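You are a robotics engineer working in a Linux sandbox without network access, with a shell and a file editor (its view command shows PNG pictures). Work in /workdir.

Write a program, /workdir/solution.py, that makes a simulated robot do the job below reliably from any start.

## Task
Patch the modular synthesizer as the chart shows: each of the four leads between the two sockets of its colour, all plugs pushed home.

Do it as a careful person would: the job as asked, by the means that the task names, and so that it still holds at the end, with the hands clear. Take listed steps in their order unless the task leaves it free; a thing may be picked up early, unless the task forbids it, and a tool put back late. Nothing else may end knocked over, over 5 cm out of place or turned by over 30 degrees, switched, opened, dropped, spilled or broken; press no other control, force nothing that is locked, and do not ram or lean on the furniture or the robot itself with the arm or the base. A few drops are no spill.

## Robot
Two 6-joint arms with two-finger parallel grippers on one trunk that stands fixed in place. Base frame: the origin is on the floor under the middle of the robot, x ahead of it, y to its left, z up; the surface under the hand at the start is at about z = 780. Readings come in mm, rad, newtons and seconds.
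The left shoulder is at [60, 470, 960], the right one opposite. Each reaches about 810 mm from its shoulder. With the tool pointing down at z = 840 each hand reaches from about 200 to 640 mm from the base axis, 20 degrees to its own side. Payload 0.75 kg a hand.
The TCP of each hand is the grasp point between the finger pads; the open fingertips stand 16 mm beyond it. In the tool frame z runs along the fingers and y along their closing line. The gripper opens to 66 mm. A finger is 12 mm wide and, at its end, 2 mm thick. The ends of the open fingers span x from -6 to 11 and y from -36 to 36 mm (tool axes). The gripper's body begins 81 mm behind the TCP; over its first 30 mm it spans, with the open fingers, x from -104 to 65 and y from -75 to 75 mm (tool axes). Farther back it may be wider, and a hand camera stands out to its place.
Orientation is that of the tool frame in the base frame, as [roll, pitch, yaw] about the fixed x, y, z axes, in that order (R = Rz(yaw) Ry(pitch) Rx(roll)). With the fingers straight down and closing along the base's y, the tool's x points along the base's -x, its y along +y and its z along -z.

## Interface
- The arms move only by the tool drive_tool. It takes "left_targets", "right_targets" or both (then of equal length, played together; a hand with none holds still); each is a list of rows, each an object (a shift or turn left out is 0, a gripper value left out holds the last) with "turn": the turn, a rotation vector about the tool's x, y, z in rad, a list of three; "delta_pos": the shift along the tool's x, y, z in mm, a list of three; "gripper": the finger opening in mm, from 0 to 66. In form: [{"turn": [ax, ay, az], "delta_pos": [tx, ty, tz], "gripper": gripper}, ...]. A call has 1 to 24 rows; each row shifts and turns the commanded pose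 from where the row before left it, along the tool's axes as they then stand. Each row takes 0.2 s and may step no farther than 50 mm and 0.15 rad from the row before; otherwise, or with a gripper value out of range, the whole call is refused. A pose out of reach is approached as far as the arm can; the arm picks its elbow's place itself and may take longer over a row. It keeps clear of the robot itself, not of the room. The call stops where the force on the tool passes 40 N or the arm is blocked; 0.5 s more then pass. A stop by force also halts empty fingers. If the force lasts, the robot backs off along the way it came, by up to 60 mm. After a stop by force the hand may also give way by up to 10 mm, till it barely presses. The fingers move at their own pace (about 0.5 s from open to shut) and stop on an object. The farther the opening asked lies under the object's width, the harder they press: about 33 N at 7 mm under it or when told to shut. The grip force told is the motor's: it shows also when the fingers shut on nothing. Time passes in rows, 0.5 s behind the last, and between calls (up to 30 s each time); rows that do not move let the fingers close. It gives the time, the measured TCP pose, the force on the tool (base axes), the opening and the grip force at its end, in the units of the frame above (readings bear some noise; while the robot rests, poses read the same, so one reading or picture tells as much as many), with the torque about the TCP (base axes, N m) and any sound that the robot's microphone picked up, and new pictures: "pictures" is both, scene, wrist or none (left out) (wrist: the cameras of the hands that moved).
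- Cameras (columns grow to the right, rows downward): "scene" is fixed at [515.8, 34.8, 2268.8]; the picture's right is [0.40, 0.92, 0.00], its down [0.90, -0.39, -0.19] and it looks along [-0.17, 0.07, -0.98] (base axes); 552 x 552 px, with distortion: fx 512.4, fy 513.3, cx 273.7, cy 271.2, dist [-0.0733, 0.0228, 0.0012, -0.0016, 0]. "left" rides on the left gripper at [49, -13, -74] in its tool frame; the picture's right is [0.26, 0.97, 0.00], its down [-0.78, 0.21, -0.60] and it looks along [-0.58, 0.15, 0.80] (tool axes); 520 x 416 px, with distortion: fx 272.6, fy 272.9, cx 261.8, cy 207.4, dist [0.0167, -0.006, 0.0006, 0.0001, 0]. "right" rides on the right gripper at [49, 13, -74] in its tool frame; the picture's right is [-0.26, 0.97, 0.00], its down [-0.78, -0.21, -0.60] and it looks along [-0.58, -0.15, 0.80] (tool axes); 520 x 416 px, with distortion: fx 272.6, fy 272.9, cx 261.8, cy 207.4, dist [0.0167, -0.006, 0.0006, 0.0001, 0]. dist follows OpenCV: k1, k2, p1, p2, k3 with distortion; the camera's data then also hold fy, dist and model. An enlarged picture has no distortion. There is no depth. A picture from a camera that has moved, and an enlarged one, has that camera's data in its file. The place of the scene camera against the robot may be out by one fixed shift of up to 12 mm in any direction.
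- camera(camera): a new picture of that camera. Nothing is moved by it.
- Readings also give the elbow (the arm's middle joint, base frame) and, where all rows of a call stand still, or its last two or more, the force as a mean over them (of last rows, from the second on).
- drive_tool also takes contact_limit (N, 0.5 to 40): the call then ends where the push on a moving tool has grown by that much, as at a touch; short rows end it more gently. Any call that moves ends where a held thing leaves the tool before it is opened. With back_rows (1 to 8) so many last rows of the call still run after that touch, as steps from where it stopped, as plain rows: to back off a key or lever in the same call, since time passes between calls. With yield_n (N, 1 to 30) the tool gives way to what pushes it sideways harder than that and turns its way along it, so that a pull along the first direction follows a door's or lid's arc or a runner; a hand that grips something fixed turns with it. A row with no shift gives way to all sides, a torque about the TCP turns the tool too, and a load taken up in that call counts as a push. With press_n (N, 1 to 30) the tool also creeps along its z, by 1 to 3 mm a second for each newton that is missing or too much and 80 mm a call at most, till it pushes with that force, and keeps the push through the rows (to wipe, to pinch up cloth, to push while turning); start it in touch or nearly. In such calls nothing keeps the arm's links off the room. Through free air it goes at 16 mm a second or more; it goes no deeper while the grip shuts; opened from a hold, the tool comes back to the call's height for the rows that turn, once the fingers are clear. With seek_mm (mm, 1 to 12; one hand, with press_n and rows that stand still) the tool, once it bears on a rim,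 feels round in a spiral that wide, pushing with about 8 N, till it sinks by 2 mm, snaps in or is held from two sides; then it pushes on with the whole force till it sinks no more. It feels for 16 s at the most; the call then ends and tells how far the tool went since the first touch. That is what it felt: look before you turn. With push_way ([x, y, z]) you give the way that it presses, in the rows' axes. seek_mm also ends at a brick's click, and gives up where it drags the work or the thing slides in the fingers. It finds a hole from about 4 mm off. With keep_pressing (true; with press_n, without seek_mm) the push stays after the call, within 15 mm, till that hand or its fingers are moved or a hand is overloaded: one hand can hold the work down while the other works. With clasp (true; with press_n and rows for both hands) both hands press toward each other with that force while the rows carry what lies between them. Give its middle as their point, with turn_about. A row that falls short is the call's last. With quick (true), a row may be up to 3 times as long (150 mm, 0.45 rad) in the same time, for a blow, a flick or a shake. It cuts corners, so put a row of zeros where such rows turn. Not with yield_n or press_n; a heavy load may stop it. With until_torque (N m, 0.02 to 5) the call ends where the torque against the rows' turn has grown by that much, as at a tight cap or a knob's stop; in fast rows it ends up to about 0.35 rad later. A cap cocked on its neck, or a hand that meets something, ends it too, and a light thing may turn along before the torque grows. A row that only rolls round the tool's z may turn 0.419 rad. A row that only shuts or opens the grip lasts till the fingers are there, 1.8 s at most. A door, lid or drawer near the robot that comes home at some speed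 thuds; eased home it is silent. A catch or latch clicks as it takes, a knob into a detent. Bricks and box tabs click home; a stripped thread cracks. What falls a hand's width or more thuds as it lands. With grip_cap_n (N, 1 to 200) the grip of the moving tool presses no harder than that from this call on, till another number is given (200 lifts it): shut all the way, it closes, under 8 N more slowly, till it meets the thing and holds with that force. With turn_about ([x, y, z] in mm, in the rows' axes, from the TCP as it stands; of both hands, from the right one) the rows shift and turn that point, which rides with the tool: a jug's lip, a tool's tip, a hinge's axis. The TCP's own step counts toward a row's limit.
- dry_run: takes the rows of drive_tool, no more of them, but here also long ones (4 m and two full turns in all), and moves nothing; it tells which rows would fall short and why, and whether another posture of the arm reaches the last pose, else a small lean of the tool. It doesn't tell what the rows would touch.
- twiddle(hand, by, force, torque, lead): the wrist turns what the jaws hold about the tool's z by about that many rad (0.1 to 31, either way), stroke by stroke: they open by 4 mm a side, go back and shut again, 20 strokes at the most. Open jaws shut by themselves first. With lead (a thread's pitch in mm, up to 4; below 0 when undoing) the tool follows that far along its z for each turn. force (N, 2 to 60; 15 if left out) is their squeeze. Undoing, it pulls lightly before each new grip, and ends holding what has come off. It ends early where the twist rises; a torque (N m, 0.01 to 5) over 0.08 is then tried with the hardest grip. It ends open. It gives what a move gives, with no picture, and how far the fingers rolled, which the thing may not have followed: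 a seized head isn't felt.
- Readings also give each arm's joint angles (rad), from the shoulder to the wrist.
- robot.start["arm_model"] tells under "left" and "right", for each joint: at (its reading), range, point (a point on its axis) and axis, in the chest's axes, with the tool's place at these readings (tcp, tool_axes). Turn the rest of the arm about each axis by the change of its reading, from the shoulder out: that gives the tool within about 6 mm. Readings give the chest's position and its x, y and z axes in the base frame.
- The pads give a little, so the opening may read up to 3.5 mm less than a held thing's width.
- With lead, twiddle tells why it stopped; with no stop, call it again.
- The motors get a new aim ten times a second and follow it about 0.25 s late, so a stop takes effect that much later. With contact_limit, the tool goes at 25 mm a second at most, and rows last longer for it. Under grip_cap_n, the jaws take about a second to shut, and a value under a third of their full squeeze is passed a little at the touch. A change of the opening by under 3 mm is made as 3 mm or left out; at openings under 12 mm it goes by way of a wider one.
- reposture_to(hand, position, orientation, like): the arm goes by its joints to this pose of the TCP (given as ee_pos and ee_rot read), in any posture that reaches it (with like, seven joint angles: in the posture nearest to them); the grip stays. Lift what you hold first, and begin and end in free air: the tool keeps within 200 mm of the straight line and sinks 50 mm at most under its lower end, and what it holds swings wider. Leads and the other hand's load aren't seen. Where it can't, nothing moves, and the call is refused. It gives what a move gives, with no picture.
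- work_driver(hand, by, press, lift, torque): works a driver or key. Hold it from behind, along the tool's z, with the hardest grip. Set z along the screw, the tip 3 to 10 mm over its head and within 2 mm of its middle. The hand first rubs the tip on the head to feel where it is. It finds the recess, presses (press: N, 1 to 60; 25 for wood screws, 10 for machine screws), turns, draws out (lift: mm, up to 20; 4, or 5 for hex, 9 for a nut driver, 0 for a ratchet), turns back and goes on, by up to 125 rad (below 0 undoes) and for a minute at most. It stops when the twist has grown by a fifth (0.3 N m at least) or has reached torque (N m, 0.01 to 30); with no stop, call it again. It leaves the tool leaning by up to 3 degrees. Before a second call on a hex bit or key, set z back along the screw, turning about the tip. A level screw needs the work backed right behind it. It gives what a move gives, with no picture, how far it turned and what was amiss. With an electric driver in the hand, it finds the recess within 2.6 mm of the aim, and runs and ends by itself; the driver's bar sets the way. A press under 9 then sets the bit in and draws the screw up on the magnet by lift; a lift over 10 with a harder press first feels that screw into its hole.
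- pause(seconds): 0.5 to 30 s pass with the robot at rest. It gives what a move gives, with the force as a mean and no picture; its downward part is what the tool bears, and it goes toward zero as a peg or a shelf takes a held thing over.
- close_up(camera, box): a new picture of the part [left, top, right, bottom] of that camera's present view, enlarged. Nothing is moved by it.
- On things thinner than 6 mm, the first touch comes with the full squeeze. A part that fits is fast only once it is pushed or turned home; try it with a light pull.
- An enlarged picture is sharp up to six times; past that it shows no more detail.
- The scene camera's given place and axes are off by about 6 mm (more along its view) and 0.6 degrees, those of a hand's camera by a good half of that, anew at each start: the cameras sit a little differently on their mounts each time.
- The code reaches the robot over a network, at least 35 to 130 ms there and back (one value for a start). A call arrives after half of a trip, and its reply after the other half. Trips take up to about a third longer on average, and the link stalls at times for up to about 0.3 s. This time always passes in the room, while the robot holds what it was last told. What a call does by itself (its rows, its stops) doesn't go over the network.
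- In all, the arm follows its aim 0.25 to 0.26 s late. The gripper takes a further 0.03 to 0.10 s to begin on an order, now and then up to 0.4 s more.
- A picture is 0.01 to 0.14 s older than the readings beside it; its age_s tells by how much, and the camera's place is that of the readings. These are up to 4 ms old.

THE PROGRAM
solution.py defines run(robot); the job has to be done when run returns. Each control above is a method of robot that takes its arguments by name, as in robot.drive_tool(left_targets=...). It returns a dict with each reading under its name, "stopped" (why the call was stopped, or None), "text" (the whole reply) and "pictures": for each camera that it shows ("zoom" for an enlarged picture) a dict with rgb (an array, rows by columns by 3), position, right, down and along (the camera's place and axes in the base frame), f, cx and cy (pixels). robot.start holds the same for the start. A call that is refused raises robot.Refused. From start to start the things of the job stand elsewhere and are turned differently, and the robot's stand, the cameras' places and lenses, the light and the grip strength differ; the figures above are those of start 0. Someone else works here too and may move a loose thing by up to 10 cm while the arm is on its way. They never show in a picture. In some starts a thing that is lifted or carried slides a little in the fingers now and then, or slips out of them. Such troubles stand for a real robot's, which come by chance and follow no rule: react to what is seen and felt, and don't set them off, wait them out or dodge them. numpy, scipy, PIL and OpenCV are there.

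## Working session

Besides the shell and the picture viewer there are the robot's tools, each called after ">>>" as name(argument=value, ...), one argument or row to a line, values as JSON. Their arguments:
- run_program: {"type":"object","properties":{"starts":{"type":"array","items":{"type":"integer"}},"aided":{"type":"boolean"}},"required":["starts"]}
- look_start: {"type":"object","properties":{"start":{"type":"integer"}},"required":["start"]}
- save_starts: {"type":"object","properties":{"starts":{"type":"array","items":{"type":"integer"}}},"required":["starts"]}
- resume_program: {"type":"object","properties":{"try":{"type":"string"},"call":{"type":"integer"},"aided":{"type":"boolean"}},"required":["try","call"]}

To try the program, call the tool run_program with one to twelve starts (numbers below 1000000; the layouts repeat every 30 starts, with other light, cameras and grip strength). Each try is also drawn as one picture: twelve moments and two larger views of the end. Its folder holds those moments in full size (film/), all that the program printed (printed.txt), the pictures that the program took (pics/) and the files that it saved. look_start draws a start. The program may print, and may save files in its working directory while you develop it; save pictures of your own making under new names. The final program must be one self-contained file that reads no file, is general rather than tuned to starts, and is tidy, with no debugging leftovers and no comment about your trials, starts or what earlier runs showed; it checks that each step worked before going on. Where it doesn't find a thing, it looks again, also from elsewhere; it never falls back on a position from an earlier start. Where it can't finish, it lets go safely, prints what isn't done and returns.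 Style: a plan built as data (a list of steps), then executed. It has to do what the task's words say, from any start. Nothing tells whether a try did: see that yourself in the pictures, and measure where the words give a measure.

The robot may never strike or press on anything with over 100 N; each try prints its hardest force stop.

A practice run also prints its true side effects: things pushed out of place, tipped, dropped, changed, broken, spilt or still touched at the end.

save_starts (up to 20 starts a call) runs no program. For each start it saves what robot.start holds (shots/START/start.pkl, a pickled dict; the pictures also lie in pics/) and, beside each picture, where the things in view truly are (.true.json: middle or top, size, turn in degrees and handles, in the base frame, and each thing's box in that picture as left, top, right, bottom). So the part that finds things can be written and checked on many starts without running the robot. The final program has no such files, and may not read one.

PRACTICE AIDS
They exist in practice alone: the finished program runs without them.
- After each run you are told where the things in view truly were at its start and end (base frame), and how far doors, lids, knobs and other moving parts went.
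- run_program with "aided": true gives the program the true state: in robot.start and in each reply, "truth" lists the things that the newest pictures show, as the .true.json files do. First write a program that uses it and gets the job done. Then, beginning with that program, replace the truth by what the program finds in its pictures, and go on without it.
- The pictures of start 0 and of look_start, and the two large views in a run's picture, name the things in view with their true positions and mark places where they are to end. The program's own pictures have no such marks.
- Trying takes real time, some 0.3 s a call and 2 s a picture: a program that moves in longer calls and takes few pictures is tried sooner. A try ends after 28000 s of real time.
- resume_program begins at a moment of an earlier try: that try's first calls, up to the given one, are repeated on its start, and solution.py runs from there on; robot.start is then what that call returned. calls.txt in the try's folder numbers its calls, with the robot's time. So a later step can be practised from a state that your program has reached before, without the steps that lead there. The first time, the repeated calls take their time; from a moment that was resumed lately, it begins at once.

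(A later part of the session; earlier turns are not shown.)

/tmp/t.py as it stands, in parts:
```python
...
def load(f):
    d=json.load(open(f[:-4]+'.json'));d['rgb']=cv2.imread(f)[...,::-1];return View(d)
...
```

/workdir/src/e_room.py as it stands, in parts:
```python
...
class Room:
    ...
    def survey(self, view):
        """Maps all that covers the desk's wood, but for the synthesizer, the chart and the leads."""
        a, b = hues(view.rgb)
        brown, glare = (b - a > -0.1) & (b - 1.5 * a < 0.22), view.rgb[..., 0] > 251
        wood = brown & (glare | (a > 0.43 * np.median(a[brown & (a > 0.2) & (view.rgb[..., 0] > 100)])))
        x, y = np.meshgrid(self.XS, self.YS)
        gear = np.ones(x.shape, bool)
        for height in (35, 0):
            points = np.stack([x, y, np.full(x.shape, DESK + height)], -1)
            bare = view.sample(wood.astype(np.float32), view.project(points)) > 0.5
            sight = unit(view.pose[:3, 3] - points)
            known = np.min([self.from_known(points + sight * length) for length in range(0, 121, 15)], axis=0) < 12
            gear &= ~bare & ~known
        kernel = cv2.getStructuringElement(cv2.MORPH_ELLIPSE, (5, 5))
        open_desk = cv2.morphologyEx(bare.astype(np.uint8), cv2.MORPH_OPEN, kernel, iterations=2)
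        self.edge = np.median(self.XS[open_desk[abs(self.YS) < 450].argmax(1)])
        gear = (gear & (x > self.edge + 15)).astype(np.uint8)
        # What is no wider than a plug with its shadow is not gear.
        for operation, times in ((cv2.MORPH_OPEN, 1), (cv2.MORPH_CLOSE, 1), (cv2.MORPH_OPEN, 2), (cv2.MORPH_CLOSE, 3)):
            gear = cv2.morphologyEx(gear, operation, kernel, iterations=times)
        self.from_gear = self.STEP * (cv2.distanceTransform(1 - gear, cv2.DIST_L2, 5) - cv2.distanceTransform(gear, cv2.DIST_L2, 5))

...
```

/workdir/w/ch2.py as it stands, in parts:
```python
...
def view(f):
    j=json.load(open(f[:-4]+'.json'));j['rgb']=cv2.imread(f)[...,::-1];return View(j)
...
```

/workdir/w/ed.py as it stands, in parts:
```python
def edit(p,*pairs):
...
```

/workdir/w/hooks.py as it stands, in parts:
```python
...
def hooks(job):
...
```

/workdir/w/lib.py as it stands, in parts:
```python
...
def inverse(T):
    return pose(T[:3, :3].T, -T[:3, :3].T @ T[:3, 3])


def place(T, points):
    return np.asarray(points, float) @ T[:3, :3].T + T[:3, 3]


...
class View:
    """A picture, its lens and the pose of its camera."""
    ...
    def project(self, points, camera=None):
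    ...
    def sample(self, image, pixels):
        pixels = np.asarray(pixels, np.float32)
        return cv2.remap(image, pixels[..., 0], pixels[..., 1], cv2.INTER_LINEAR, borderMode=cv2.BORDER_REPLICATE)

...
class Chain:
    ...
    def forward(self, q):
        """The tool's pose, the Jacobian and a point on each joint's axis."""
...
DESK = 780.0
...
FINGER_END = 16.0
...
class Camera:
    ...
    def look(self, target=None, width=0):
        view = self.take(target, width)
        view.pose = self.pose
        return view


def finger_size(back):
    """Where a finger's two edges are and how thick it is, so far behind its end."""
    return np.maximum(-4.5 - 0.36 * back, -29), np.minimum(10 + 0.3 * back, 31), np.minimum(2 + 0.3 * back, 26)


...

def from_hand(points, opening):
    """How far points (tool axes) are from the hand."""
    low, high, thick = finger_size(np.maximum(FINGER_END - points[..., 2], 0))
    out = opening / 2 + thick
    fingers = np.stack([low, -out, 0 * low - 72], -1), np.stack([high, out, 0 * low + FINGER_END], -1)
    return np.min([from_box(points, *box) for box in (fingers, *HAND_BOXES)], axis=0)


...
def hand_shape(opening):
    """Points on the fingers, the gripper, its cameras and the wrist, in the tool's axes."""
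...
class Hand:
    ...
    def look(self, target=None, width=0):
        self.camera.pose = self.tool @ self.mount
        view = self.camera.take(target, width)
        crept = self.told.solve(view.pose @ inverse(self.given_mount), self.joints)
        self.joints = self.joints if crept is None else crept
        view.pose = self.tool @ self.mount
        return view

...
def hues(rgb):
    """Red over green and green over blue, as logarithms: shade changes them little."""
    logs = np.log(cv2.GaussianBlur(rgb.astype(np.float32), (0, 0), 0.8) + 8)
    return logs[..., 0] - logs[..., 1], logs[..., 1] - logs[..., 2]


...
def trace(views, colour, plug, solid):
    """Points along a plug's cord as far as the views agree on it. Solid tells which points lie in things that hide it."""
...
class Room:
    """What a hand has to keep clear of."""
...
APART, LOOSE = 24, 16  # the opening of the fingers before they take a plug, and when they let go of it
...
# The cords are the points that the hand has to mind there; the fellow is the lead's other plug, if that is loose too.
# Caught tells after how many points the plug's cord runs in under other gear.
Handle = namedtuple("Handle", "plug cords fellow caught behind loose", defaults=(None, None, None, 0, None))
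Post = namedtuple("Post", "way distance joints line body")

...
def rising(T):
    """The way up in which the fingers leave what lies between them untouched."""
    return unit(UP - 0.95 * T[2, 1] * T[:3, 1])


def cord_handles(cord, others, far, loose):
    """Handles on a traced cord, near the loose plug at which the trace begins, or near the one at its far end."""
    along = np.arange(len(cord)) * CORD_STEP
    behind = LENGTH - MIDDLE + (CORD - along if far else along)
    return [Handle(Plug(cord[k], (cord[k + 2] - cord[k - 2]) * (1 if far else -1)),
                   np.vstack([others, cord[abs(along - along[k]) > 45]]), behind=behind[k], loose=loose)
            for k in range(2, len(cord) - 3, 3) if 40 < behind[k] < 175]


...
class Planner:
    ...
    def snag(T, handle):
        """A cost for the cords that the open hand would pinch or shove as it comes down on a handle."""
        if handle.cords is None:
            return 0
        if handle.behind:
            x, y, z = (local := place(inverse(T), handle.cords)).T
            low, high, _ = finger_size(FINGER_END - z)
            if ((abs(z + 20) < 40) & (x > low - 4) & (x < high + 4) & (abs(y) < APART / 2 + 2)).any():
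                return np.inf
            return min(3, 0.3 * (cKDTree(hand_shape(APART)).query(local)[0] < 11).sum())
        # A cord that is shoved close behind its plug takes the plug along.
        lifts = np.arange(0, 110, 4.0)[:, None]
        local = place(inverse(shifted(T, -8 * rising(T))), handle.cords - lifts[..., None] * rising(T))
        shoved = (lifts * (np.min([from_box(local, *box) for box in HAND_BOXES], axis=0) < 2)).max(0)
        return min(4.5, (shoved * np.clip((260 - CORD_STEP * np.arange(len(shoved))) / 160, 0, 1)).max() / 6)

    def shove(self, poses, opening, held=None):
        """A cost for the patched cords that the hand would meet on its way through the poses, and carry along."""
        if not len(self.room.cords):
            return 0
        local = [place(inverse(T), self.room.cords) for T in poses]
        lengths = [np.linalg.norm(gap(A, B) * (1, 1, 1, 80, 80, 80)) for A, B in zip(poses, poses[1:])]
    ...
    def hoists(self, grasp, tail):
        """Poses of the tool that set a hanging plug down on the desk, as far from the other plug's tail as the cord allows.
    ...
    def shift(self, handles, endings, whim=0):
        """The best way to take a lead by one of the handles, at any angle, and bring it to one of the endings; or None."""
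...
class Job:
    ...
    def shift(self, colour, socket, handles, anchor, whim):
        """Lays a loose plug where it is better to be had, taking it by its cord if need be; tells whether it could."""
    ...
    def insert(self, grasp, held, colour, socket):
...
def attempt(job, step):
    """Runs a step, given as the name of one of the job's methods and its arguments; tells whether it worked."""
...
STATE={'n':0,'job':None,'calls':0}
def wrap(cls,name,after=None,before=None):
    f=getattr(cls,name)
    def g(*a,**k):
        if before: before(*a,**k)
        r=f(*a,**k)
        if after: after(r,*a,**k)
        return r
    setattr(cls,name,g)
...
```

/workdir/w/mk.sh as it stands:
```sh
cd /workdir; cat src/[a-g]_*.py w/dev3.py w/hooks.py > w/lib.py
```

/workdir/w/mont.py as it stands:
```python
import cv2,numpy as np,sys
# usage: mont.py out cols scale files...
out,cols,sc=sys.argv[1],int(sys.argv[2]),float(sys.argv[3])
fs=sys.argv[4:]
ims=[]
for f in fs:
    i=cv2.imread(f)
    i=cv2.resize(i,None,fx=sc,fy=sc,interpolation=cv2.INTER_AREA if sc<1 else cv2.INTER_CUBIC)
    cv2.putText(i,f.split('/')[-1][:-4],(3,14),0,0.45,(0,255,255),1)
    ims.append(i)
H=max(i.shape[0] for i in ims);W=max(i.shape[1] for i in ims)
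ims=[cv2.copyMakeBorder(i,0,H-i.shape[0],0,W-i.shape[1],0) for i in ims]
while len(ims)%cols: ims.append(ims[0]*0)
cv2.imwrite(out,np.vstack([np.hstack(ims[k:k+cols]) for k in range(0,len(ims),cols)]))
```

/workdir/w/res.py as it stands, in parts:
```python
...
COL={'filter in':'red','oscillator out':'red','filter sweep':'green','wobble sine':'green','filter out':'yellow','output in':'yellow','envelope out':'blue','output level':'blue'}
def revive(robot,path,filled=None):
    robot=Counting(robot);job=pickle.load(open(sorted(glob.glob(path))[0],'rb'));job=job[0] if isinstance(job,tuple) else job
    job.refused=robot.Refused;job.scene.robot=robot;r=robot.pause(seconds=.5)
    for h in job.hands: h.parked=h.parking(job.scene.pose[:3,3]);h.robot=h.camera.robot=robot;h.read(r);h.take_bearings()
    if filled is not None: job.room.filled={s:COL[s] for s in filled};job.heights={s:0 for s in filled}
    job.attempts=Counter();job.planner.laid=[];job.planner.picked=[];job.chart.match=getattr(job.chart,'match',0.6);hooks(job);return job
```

>>> resume_program(
  try="054_start220",
  call=633,
)

```text
start 220: the program ran to its end; ended at 1428 s after 73 calls; force stops 0; side effects: none; picture: runs/057_start220/film.png
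truly, at the start (base frame, mm): red patch lead middle [374.0, 227.0, 783.0]; red patch plug middle [388.0, 129.0, 785.0], turned -138.0 degrees; red patch plug middle [429.0, 145.0, 785.0], turned -141.0 degrees; green patch lead middle [541.0, 214.0, 783.0]; green patch plug middle [487.0, 131.0, 785.0], turned 176.0 degrees; green patch plug middle [528.0, 116.0, 785.0], turned 171.0 degrees; yellow patch lead middle [356.0, -466.0, 783.0]; yellow patch plug middle [345.0, -368.0, 785.0], turned -178.0 degrees; yellow patch plug middle [388.0, -373.0, 785.0], turned -176.0 degrees; blue patch lead middle [490.0, -434.0, 783.0]; blue patch plug middle [495.0, -336.0, 785.0], turned 174.0 degrees; blue patch plug middle [537.0, -347.0, 785.0], turned -177.0 degrees; wobble knob middle [463.0, -10.0, 838.0], turned to -0.0 degrees (shut -135.0, open 135.0); output knob middle [457.0, -246.0, 838.0], turned to -0.0 degrees (shut -135.0, open 135.0); oscillator knob middle [461.0, -69.0, 838.0], turned to -0.0 degrees (shut -135.0, open 135.0); envelope knob middle [458.0, -187.0, 838.0], turned to -0.0 degrees (shut -135.0, open 135.0)
truly, at the end (base frame, mm): red patch lead middle [435.0, -83.0, 914.0]; red patch plug middle [381.0, -81.0, 842.0], turned 84.0 degrees; red patch plug middle [408.0, -113.0, 842.0], turned 154.0 degrees; green patch lead middle [417.0, -58.0, 930.0]; green patch plug middle [378.0, -112.0, 842.0], turned 155.0 degrees; yellow patch lead middle [428.0, -186.0, 928.0]; yellow patch plug middle [405.0, -231.0, 842.0], turned 59.0 degrees; yellow patch plug middle [392.0, -141.0, 842.0], turned -36.0 degrees; blue patch lead middle [332.0, -247.0, 784.0]; blue patch plug middle [310.0, -247.0, 624.0], turned -51.0 degrees; blue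 patch plug middle [378.0, -199.0, 842.0], turned -2.0 degrees; modular synthesizer middle [420.0, -127.0, 806.0], turned -92.0 degrees; output knob middle [457.0, -246.0, 838.0], turned to -0.0 degrees (shut -135.0, open 135.0); envelope knob middle [458.0, -187.0, 838.0], turned to -0.0 degrees (shut -135.0, open 135.0); filter knob middle [460.0, -128.0, 838.0], turned to -0.0 degrees (shut -135.0, open 135.0); oscillator knob middle [461.0, -69.0, 838.0], turned to -0.0 degrees (shut -135.0, open 135.0)
truly, parts that move: wobble knob turns from -135 (shut) to 135 (open) degrees: -0 at the start, -0 to -0 on the way, -0 at the end; output knob turns from -135 (shut) to 135 (open) degrees: -0 at the start, -0 to -0 on the way, -0 at the end; oscillator knob turns from -135 (shut) to 135 (open) degrees: -0 at the start, -0 to -0 on the way, -0 at the end; envelope knob turns from -135 (shut) to 135 (open) degrees: -0 at the start, -0 to -0 on the way, -0 at the end; filter knob turns from -135 (shut) to 135 (open) degrees: -0 at the start, -0 to -0 on the way, -0 at the end; drums channel fader slides from 0 (shut) to 72 (open) mm: 0 at the start, 0 to 0 on the way, 0 at the end; mic channel fader slides from 0 (shut) to 72 (open) mm: 0 at the start, 0 to 0 on the way, 0 at the end; keys channel fader slides from 0 (shut) to 72 (open) mm: 0 at the start, 0 to 0 on the way, 0 at the end
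patch blue output level: the blue lead is not in the fingers
patch blue output level: the blue lead is not in the fingers
{'filter in': 0, 'oscillator out': 0, 'filter sweep': 0, 'wobble sine': 0, 'filter out': 0, 'output in': 0, 'envelope out': 0}
```

```bash
cd /workdir; cp w/tidy_054.py solution.py; grep -a -v -E "locate|  fit |edge F" runs/057_start220/log.txt | cut -c1-150 | head -60; python w/mont.py /tmp/a.png 3 0.8 runs/057_start220/s0*.png
```

```text
SURVEY 1
  trace 1 red 69
  trace 2 green 68
  trace 3 yellow 68
  mapped 205
STEP blue output level call 17
SURVEY 2
 NO GRASP
  trace 4 blue 59
 CORD 290.0 [ 105. -115. -141.]
 SHIFT c6 b149 R B60 to [164.1  12.6  56.8] [ 0.85  0.49 -0.2 ]
 TROUBLE the blue lead is not in the fingers ['take2', 'take']
  out [-23.  30.  46.] 0.0
STEP blue output level call 46
SURVEY 3
 NO GRASP
  trace 5 blue 58
 CORD 285.0 [ 106. -116. -158.]
 SHIFT c14 b164 R A45 to [146.  -20.4  67.3] [ 0.95  0.25 -0.2 ]
 TROUBLE the blue lead is not in the fingers ['take2', 'take']
  out [-24.  -0.  55.] 0.0
```

View /tmp/a.png

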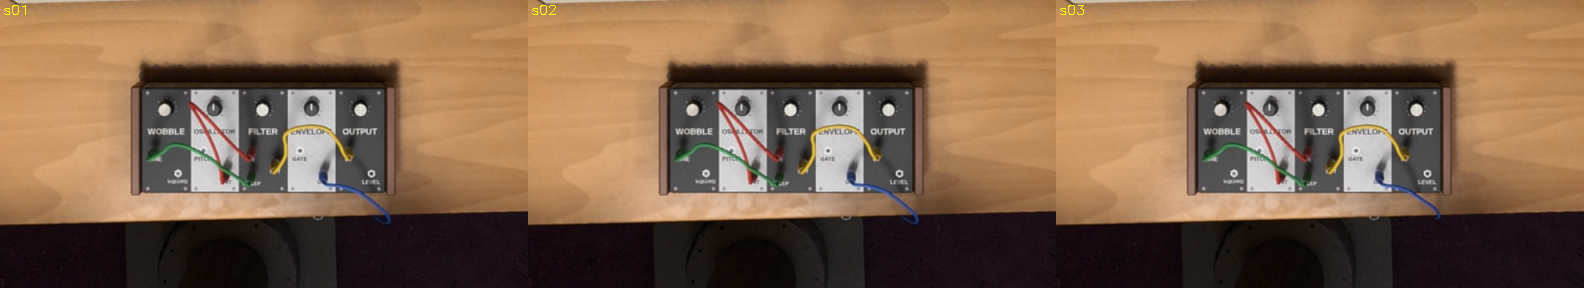

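```bash
cd /workdir; tail -75 runs/057_start220/calls.txt | awk '{print $1,$2,$4}' | tr '\n' ';'; ls runs/057_start220/film runs/057_start220/fits; grep -a "edge F" runs/057_start220/log.txt; python w/mont.py /tmp/a.png 1 1 runs/057_start220/fits/00[45].png
```

```text
632 1201.1 drive_tool;633 1203.3 drive_tool;634 1204.3 pause;635 1205.1 reposture_to;636 1205.9 reposture_to;637 1206.0 camera;638 1206.0 close_up;639 1206.8 close_up;640 1207.0 close_up;641 1210.4 drive_tool;642 1210.4 close_up;643 1213.7 drive_tool;644 1213.7 close_up;645 1219.2 drive_tool;646 1220.3 drive_tool;647 1220.4 close_up;648 1225.9 drive_tool;649 1230.0 drive_tool;650 1230.1 close_up;651 1244.3 drive_tool;652 1246.3 drive_tool;653 1246.4 camera;654 1246.5 close_up;655 1247.2 close_up;656 1248.0 close_up;657 1248.1 close_up;658 1259.1 close_up;659 1262.9 drive_tool;660 1263.0 close_up;661 1266.8 drive_tool;662 1266.9 close_up;663 1272.3 drive_tool;664 1274.3 drive_tool;665 1274.4 close_up;666 1280.0 drive_tool;667 1284.9 drive_tool;668 1285.0 close_up;669 1316.2 drive_tool;670 1321.5 drive_tool;671 1322.7 drive_tool;672 1323.9 drive_tool;673 1324.8 drive_tool;674 1326.6 drive_tool;675 1328.2 drive_tool;676 1329.8 drive_tool;677 1331.4 drive_tool;678 1333.0 drive_tool;679 1337.2 drive_tool;680 1337.3 camera;681 1337.3 close_up;682 1338.2 close_up;683 1339.0 close_up;684 1339.2 close_up;685 1351.8 close_up;686 1355.6 drive_tool;687 1355.7 close_up;688 1359.5 drive_tool;689 1359.6 close_up;690 1365.2 drive_tool;691 1367.2 drive_tool;692 1367.2 close_up;693 1372.8 drive_tool;694 1377.7 drive_tool;695 1377.8 close_up;696 1409.1 drive_tool;697 1410.5 drive_tool;698 1412.1 drive_tool;699 1412.8 drive_tool;700 1414.6 drive_tool;701 1416.8 drive_tool;702 1418.4 drive_tool;703 1420.0 drive_tool;704 1421.5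 drive_tool;705 1427.0 drive_tool;706 1428.1 drive_tool;runs/057_start220/film:
00_1201s.png
01_1206s.png
02_1206s.png
03_1246s.png
04_1246s.png
05_1316s.png
06_1316s.png
07_1337s.png
08_1337s.png
09_1409s.png
10_1409s.png
11_1428s.png

runs/057_start220/fits:
001.png
001.tr
002.png
002.tr
003.png
003.tr
004.png
004.tr
005.png
005.tr
   edge F1 miss [0.08 0.18 0.71] z 786.9 rot [ 0.49 -3.77  3.66] F [0.6 0.8 2.2]  
   edge F1 miss [-0.52  0.78  0.65] z 784.8 rot [-3.98  5.11 -0.29] F [ 0.  -0.4  0.8]  
```

View /tmp/a.png

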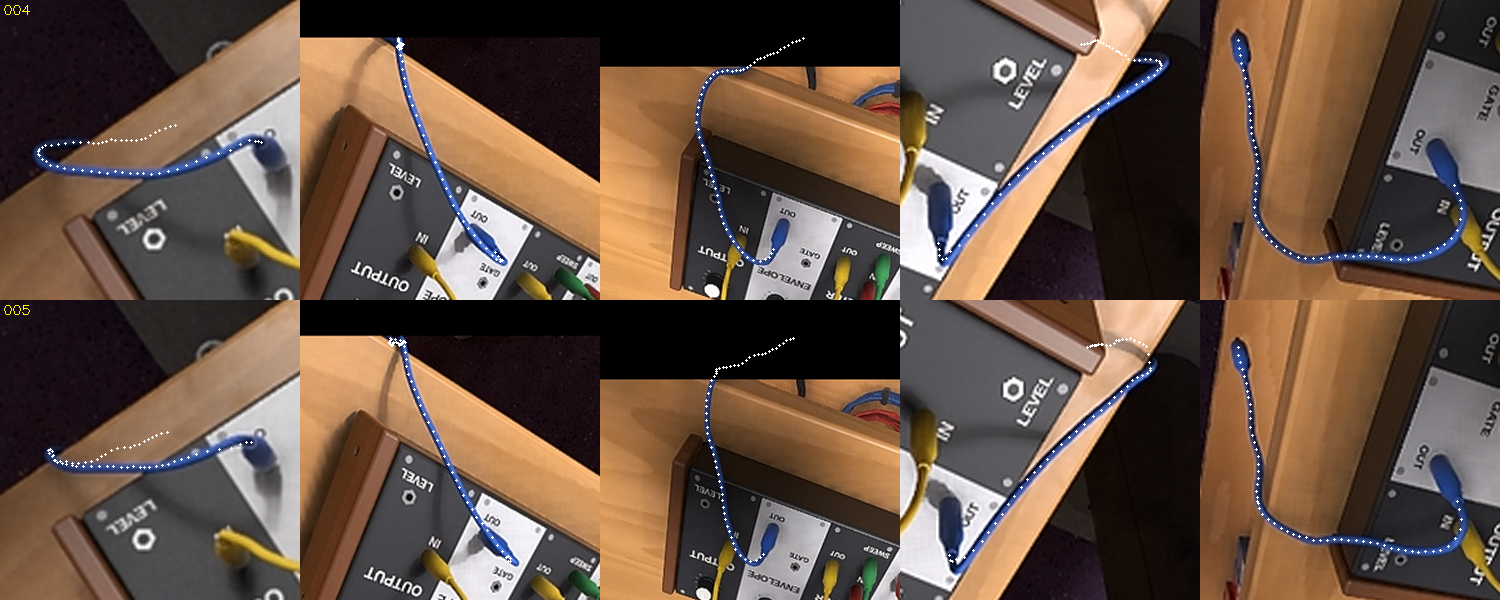

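```bash
cd /tmp; cat > /workdir/w/hoist2.py <<'E'
import sys;sys.path.insert(0,'/workdir/w')
from lib import *
import time
for r,n in (('057',4),('057',5)):
    job,views,colour,start=pickle.load(open('/workdir/runs/%s_start220/fits/%03d.tr'%(r,n),'rb'))
    P=job.planner
    cord=trace(views,colour,start,job.room.solid);I=inverse(job.panel.pose)
    hs=cord_handles(cord,job.room.cords,True,None)
    g=P.shift(hs,lambda g:P.hoists(g,cord[0]))
    print('cost %.1f b%d'%(g.cost,g.handle.behind),g.hand.side,g.held.middle,g.held.way)
    T=g.hand.chain.forward(g.pick)[0];print('tool axes in panel',(I@T)[:3,:3].T.round(2).tolist(),'rising (tool)',T[:3,:3].T@rising(T))
    k=np.linalg.norm(cord-g.handle.plug.middle,axis=1).argmin()
    print(place(inverse(T),cord[max(0,k-24):k+7:2]).round().astype(int).tolist())
E
python /workdir/w/hoist2.py; cd /workdir; grep -a -h -E "SHIFT c|not in the fingers| took " runs/04[579]_start*/log.txt runs/05[0-3]_start*/log.txt | grep -a -A1 -E "SHIFT c[0-9-]+ b[1-9]" | grep -a -v '^--' | awk '{if($1=="SHIFT"){s=$2" "$3" "$5} else print s, ($1=="took"?"ok":"MISS")}' | sort -k4,4 -k2,2 | tr '\n' ';'
```

```text
cost 6.3 b149 right [-1.81  0.    6.65] [-0.87  0.    0.5 ]
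tool axes in panel [[0.73, 0.29, 0.62], [0.46, -0.88, -0.13], [0.5, 0.38, -0.77]] rising (tool) [ 0.62 -0.01 -0.78]
[[39, -83, -55], [38, -75, -49], [36, -67, -43], [34, -59, -38], [33, -51, -32], [32, -43, -27], [31, -34, -22], [30, -25, -18], [26, -17, -14], [21, -10, -9], [14, -5, -4], [6, -1, 1], [-2, 0, 7], [-11, -1, 11], [-19, -3, 15], [-27, -5, 21]]
cost 14.1 b164 right [ 0.98  0.   15.12] [0.71 0.   0.71]
tool axes in panel [[-0.0, -0.92, -0.39], [-1.0, 0.0, 0.0], [-0.0, 0.39, -0.92]] rising (tool) [-0.39  0.   -0.92]
[[-88, 49, -43], [-82, 44, -38], [-76, 39, -32], [-69, 34, -27], [-61, 30, -22], [-54, 25, -16], [-46, 20, -12], [-39, 14, -9], [-32, 9, -6], [-24, 5, -1], [-16, 2, 5], [-7, 1, 10], [1, 0, 15], [6, 1, 23], [9, -1, 33], [12, 1, 42]]
c3 b119 A90 MISS;c4 b134 B75 MISS;c3 b59 B60 MISS;c6 b59 A75 MISS;c6 b59 B75 MISS;c7 b59 A75 MISS;c7 b59 A90 MISS;c7 b59 A90 MISS;c7 b59 A90 MISS;c9 b64 A45 MISS;c3 b104 A75 ok;c6 b104 B75 ok;c14 b109 B75 ok;c10 b119 A60 ok;c9 b119 A60 ok;c7 b164 B75 ok;c1 b44 A75 ok;c1 b44 B75 ok;c1 b44 B90 ok;c22 b44 A90 ok;c5 b49 B90 ok;c1 b59 A75 ok;c1 b59 A75 ok;c1 b59 A90 ok;c1 b59 B60 ok;c1 b59 B75 ok;c1 b59 B75 ok;c1 b59 B75 ok;c2 b59 B60 ok;c6 b59 B75 ok;c5 b64 B90 ok;c2 b74 B75 ok;c2 b74 B75 ok;c3 b74 B75 ok;c9 b79 B60 ok;c2 b89 A75 ok;c3 b94 B60 ok;c7 b94 B75 ok;
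```

```bash
cd /workdir; python - <<'E'
import sys;sys.path.insert(0,'/workdir/w')
from ed import edit
edit('src/f_plan.py',
("""# Caught tells after how many points the plug's cord runs in under other gear.
Handle = namedtuple("Handle", "plug cords fellow caught behind loose", defaults=(None, None, None, 0, None))
""","""# Caught tells after how many points the plug's cord runs in under other gear. The stretch is the cord next to that piece.
Handle = namedtuple("Handle", "plug cords fellow caught behind loose stretch", defaults=(None, None, None, 0, None, None))
"""),
("""                   np.vstack([others, cord[abs(along - along[k]) > 45]]), behind=behind[k], loose=loose)
""","""                   np.vstack([others, cord[abs(along - along[k]) > 45]]),
                   behind=behind[k], loose=loose, stretch=cord[abs(along - along[k]) <= 45])
"""),
(("""        if handle.behind:
            x, y, z = (local""","        # A cord that is shoved"),"""        lifts = np.arange(0, 110, 4.0)[:, None]
        if handle.behind:
            local = place(inverse(T), handle.cords)
            if (level_with_fingers(local, 4) & (abs(local[:, 1]) < APART / 2 + 2)).any():
                return np.inf
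            # A cord that curves sideways just above the handle is pushed off by a finger.
            passed = place(inverse(T), handle.stretch - lifts[:12, None] * rising(T))
            astray = (level_with_fingers(passed, 2) & (abs(passed[..., 1]) > APART / 2 - 4)).any()
            return 3 * astray + min(3, 0.3 * (cKDTree(hand_shape(APART)).query(local)[0] < 11).sum())
"""),
("""        lifts = np.arange(0, 110, 4.0)[:, None]
        local = place(inverse(shifted""","""        local = place(inverse(shifted"""))
edit('src/c_hand.py',
("""def from_hand(points, opening):
""",'''def level_with_fingers(points, margin):
    """Which points (tool axes) lie on the line along which the fingers close, or within a margin of it."""
    x, z = points[..., 0], points[..., 2]
    low, high, _ = finger_size(FINGER_END - z)
    return (z > -60) & (z < FINGER_END + margin) & (x > low - margin) & (x < high + margin)


def from_hand(points, opening):
'''))
E
sh w/mk.sh; sed -n '/def snag/,/def shove/p' src/f_plan.py; cd /tmp; python /workdir/w/hoist2.py;  cd /workdir
cat > solution.py <<'E'
import sys;sys.path.insert(0,'/workdir/w')
import lib
from res import *
def test(robot):
    job=revive(robot.r,'/workdir/runs/055_start220/job.pkl',[s for s in COL if s!='output level'])
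    STATE['dump']=1
    job.room.cords=pickle.load(open('/workdir/runs/057_start220/fits/004.tr','rb'))[0].room.cords;job.map_cords=lambda *a:None
    Job.__getstate__=lambda s:{k:v for k,v in s.__dict__.items() if k not in('refused','map_cords','shift')}
    sh=job.shift;n=[0]
    def shift(*a):
        n[0]+=1
        if n[0]>4: raise SystemExit
        return sh(*a)
    job.shift=shift
    def pic(r,self,*a): self.look(self.hands[1]);self.scene.look(place(self.panel.pose,(160,-60,0)),400)
    wrap(Job,'grip',pic);wrap(Job,'release',before=lambda *a:pic(0,*a))
    try:
        for k in range(4):
            if attempt(job,('patch','blue','output level')): break
            attempt(job,('recover',))
    except SystemExit: print('cap')
    print(job.heights)
lib._run=test
E
cp solution.py w/t_hang.py
```

```text
    def snag(T, handle):
        """A cost for the cords that the open hand would pinch or shove as it comes down on a handle."""
        if handle.cords is None:
            return 0
        lifts = np.arange(0, 110, 4.0)[:, None]
        if handle.behind:
            local = place(inverse(T), handle.cords)
            if (level_with_fingers(local, 4) & (abs(local[:, 1]) < APART / 2 + 2)).any():
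                return np.inf
            # A cord that curves sideways just above the handle is pushed off by a finger.
            passed = place(inverse(T), handle.stretch - lifts[:12, None] * rising(T))
            astray = (level_with_fingers(passed, 2) & (abs(passed[..., 1]) > APART / 2 - 4)).any()
            return 3 * astray + min(3, 0.3 * (cKDTree(hand_shape(APART)).query(local)[0] < 11).sum())
        # A cord that is shoved close behind its plug takes the plug along.
        local = place(inverse(shifted(T, -8 * rising(T))), handle.cords - lifts[..., None] * rising(T))
        shoved = (lifts * (np.min([from_box(local, *box) for box in HAND_BOXES], axis=0) < 2)).max(0)
        return min(4.5, (shoved * np.clip((260 - CORD_STEP * np.arange(len(shoved))) / 160, 0, 1)).max() / 6)

    def shove(self, poses, opening, held=None):
cost 8.6 b164 right [7.31 0.   6.65] [0.87 0.   0.5 ]
tool axes in panel [[-0.19, -0.76, -0.62], [-0.98, 0.19, 0.07], [0.07, 0.62, -0.78]] rising (tool) [-0.62  0.   -0.79]
[[-78, 72, -19], [-74, 63, -16], [-69, 55, -14], [-62, 48, -12], [-55, 42, -9], [-47, 35, -8], [-41, 28, -5], [-34, 21, -5], [-27, 13, -4], [-20, 7, -3], [-11, 3, -1], [-2, 1, 2], [7, 0, 7], [16, 1, 12], [22, 4, 19], [28, 9, 26]]
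cost 14.1 b164 right [ 0.98  0.   15.12] [0.71 0.   0.71]
tool axes in panel [[-0.0, -0.92, -0.39], [-1.0, 0.0, 0.0], [-0.0, 0.39, -0.92]] rising (tool) [-0.39  0.   -0.92]
[[-88, 49, -43], [-82, 44, -38], [-76, 39, -32], [-69, 34, -27], [-61, 30, -22], [-54, 25, -16], [-46, 20, -12], [-39, 14, -9], [-32, 9, -6], [-24, 5, -1], [-16, 2, 5], [-7, 1, 10], [1, 0, 15], [6, 1, 23], [9, -1, 33], [12, 1, 42]]
```

>>> resume_program(
  try="054_start220",
  call=633,
)

```text
start 220: the program ran to its end; ended at 1402 s after 101 calls; force stops 0; side effects: none; picture: runs/058_start220/film.png
truly, at the start (base frame, mm): red patch lead middle [374.0, 227.0, 783.0]; red patch plug middle [388.0, 129.0, 785.0], turned -138.0 degrees; red patch plug middle [429.0, 145.0, 785.0], turned -141.0 degrees; green patch lead middle [541.0, 214.0, 783.0]; green patch plug middle [487.0, 131.0, 785.0], turned 176.0 degrees; green patch plug middle [528.0, 116.0, 785.0], turned 171.0 degrees; yellow patch lead middle [356.0, -466.0, 783.0]; yellow patch plug middle [345.0, -368.0, 785.0], turned -178.0 degrees; yellow patch plug middle [388.0, -373.0, 785.0], turned -176.0 degrees; blue patch lead middle [490.0, -434.0, 783.0]; blue patch plug middle [495.0, -336.0, 785.0], turned 174.0 degrees; blue patch plug middle [537.0, -347.0, 785.0], turned -177.0 degrees; wobble knob middle [463.0, -10.0, 838.0], turned to -0.0 degrees (shut -135.0, open 135.0); output knob middle [457.0, -246.0, 838.0], turned to -0.0 degrees (shut -135.0, open 135.0); oscillator knob middle [461.0, -69.0, 838.0], turned to -0.0 degrees (shut -135.0, open 135.0); envelope knob middle [458.0, -187.0, 838.0], turned to -0.0 degrees (shut -135.0, open 135.0)
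truly, at the end (base frame, mm): red patch lead middle [435.0, -83.0, 914.0]; red patch plug middle [381.0, -81.0, 842.0], turned 85.0 degrees; red patch plug middle [408.0, -113.0, 842.0], turned 154.0 degrees; green patch lead middle [417.0, -58.0, 930.0]; green patch plug middle [378.0, -112.0, 842.0], turned 155.0 degrees; yellow patch lead middle [428.0, -186.0, 928.0]; yellow patch plug middle [405.0, -231.0, 842.0], turned 59.0 degrees; yellow patch plug middle [392.0, -141.0, 842.0], turned -35.0 degrees; blue patch lead middle [366.0, -236.0, 929.0]; blue patch plug middle [376.0, -258.0, 842.0], turned 93.0 degrees; blue patch plug middle [378.0, -199.0, 842.0], turned -3.0 degrees; output knob middle [457.0, -246.0, 838.0], turned to -0.0 degrees (shut -135.0, open 135.0); envelope knob middle [458.0, -187.0, 838.0], turned to -0.0 degrees (shut -135.0, open 135.0); filter knob middle [460.0, -128.0, 838.0], turned to -0.0 degrees (shut -135.0, open 135.0); keys channel fader middle [638.0, -370.0, 847.0], slid to 0.0 (shut 0.0, open 72.0); guitar channel fader middle [638.0, -416.0, 847.0], slid to 0.0 (shut 0.0, open 72.0)
truly, parts that move: wobble knob turns from -135 (shut) to 135 (open) degrees: -0 at the start, -0 to -0 on the way, -0 at the end; output knob turns from -135 (shut) to 135 (open) degrees: -0 at the start, -0 to -0 on the way, -0 at the end; oscillator knob turns from -135 (shut) to 135 (open) degrees: -0 at the start, -0 to -0 on the way, -0 at the end; envelope knob turns from -135 (shut) to 135 (open) degrees: -0 at the start, -0 to -0 on the way, -0 at the end; filter knob turns from -135 (shut) to 135 (open) degrees: -0 at the start, -0 to -0 on the way, -0 at the end; keys channel fader slides from 0 (shut) to 72 (open) mm: 0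 at the start, 0 to 0 on the way, 0 at the end; tape channel fader slides from 0 (shut) to 72 (open) mm: 0 at the start, 0 to 0 on the way, 0 at the end; guitar channel fader slides from 0 (shut) to 72 (open) mm: 0 at the start, 0 to 0 on the way, 0 at the end
{'filter in': 0, 'oscillator out': 0, 'filter sweep': 0, 'wobble sine': 0, 'filter out': 0, 'output in': 0, 'envelope out': 0, 'output level': np.float64(0.5405242494289269)}
```

```bash
cd /workdir; cp w/tidy_054.py solution.py; grep -a -v -E "locate|  fit |edge F" runs/058_start220/log.txt | cut -c1-150 | head -60; python w/mont.py /tmp/a.png 3 0.8 runs/058_start220/s0*.png
```

```text
STEP blue output level call 3
SURVEY 1
 NO GRASP
  trace 1 blue 61
 CORD 300.0 [ 107. -114. -152.]
 SHIFT c8 b164 R A60 to [146.  -20.4  67.3] [ 0.95  0.25 -0.2 ]
  lifted F [-1.6 -0.4 -3.2] rise 32.8
  took [ 6.09 -0.    6.4 ] [ 0.86 -0.    0.5 ] planned [7.31 0.   6.65] open 1.4
SURVEY 2
  trace 4 blue 57
 FOUND [197.  -70.9 -40.4] [ 0.32 -0.92 -0.24]
 GRASP 4.1s cost 2.6 twist -42 right plug 0 A60 room 0.6 az 96 q [ 0.19  0.46  1.98  0.51  1.12 -0.59] [ 0.06  0.31  2.19  1.3   1.14 -2.43] post 0.73
  lifted F [-0.2  0.  -1.9] rise 30.6
  took [ 2.94  0.   15.08] [0.87 0.   0.5 ] planned [ 2.56  0.   14.88] open 9.0
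 LANE [ 0  0 34] h127 v-63 shove 0.0+0.0
  feel [ 4.83  8.74  5.49 -0.44  3.78  6.31] sag [ -0.97 -12.5  -11.4    4.38   4.29  -0.02]
  held [-0.49  0.07 15.51] [ 0.9  -0.    0.43] 0.91
  held [ 0.96  0.09 15.88] [ 0.9  -0.    0.43] 0.89
  out [  6. -54.  25.] 0.0
 HEIGHT output level 0.5
```

View /tmp/a.png

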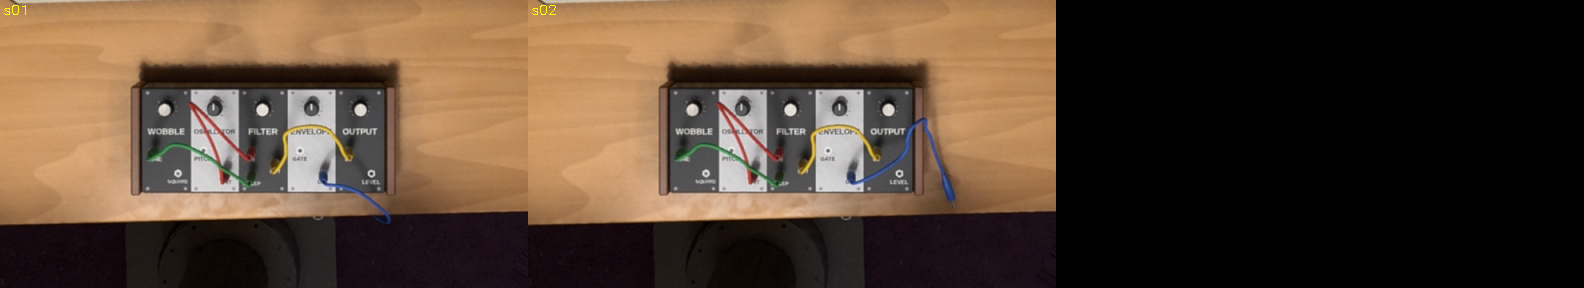

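```bash
cd /tmp; rm -rf /workdir/w/src_058; cp -r /workdir/src /workdir/w/src_058; cat > /workdir/w/edge2.py <<'E'
import sys;sys.path.insert(0,'/workdir/w')
from lib import *
import glob,json,os,re
R=Room(None,None)
def rows_of(view):
    a, b = hues(view.rgb)
    brown, glare = (b - a > -0.1) & (b - 1.5 * a < 0.22), view.rgb[..., 0] > 251
    wood = brown & (glare | (a > 0.43 * np.median(a[brown & (a > 0.2) & (view.rgb[..., 0] > 100)])))
    x, y = np.meshgrid(R.XS, R.YS)
    bare = view.sample(wood.astype(np.float32), view.project(np.stack([x, y, np.full(x.shape, DESK)], -1))) > 0.5
    kernel = cv2.getStructuringElement(cv2.MORPH_ELLIPSE, (5, 5))
    o = cv2.morphologyEx(bare.astype(np.uint8), cv2.MORPH_OPEN, kernel, iterations=2)
    return R.XS[o[abs(R.YS)<450].argmax(1)]
out=[]
for d in sorted(glob.glob('/workdir/runs/0[345]*_start*')):
    if int(d.split('/')[-1][:3]) not in (38,39,45,47,49,54): continue
    fs=sorted(glob.glob(d+'/pics/*_scene.png'),key=lambda f:int(os.path.basename(f).split('_')[0]))[1:]
    Q=[]
    for f in fs[:3]+fs[-1:]:
        j=json.load(open(f[:-3]+'json'));j['rgb']=cv2.imread(f)[...,::-1]
        Q.append(np.percentile(rows_of(View(j)),(10,25,35,50,65)))
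    if Q:
        Q=np.array(Q);m=Q[-1,3];out.append((abs(Q-m)[:,1:4].max(),d.split('/')[-1],int(m),(Q.min(0)-m).astype(int),(Q.max(0)-m).astype(int)))
print(len(out))
for o in sorted(out,key=lambda o:-o[0])[:14]: print(*o[1:])
E
python /workdir/w/edge2.py
```

```text
60
049_start27 352 [-168  -64   -4    0    0] [-116  -48   -4    0    0]
054_start210 200 [-40 -16   0   0   0] [-40 -12   0   0   0]
054_start211 252 [-92 -12  -4   0   0] [-90  -4   0   0   0]
038_start12 268 [-68  -8  -4  -4  -4] [-4 -4 -4  0  0]
039_start12 264 [-76  -8   0   0   0] [-20  -4   0   0   0]
039_start44 196 [-8 -8 -8  0 92] [-8 -8 -4  8 96]
045_start122 272 [-116   -8   -4    0    8] [-12  -4  -4   0   8]
047_start122 272 [-120   -8   -4    0    4] [-12  -4  -4   0   8]
047_start78 304 [-8 -8 -4 -4  0] [-8 -8 -4  0  0]
049_start21 308 [-124   -8    0    0    0] [-116   -8    0    0    0]
049_start24 256 [-44  -8  -4   0   0] [-30  -8  -4   0   0]
054_start216 308 [-80  -8  -4   0   0] [-28  -8  -4   0   0]
054_start220 312 [-28  -8   0   0   0] [-20   0   0   0   0]
038_start16 248 [-88   0   0   0   4] [-84   0   0   4   4]
```

```bash
cd /workdir; python - <<'E'
import sys;sys.path.insert(0,'/workdir/w')
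from ed import edit
edit('src/e_room.py',("self.edge = np.median(self.XS[open_desk[abs(self.YS) < 450].argmax(1)])","self.edge = np.percentile(self.XS[open_desk[abs(self.YS) < 450].argmax(1)], 35)"))
edit('w/hooks.py',(">1250",">1050"))
E
sh w/mk.sh; cat w/full.py; cp w/full.py solution.py
```

```text
import sys;sys.path.insert(0,'/workdir/w')
from lib import run
```

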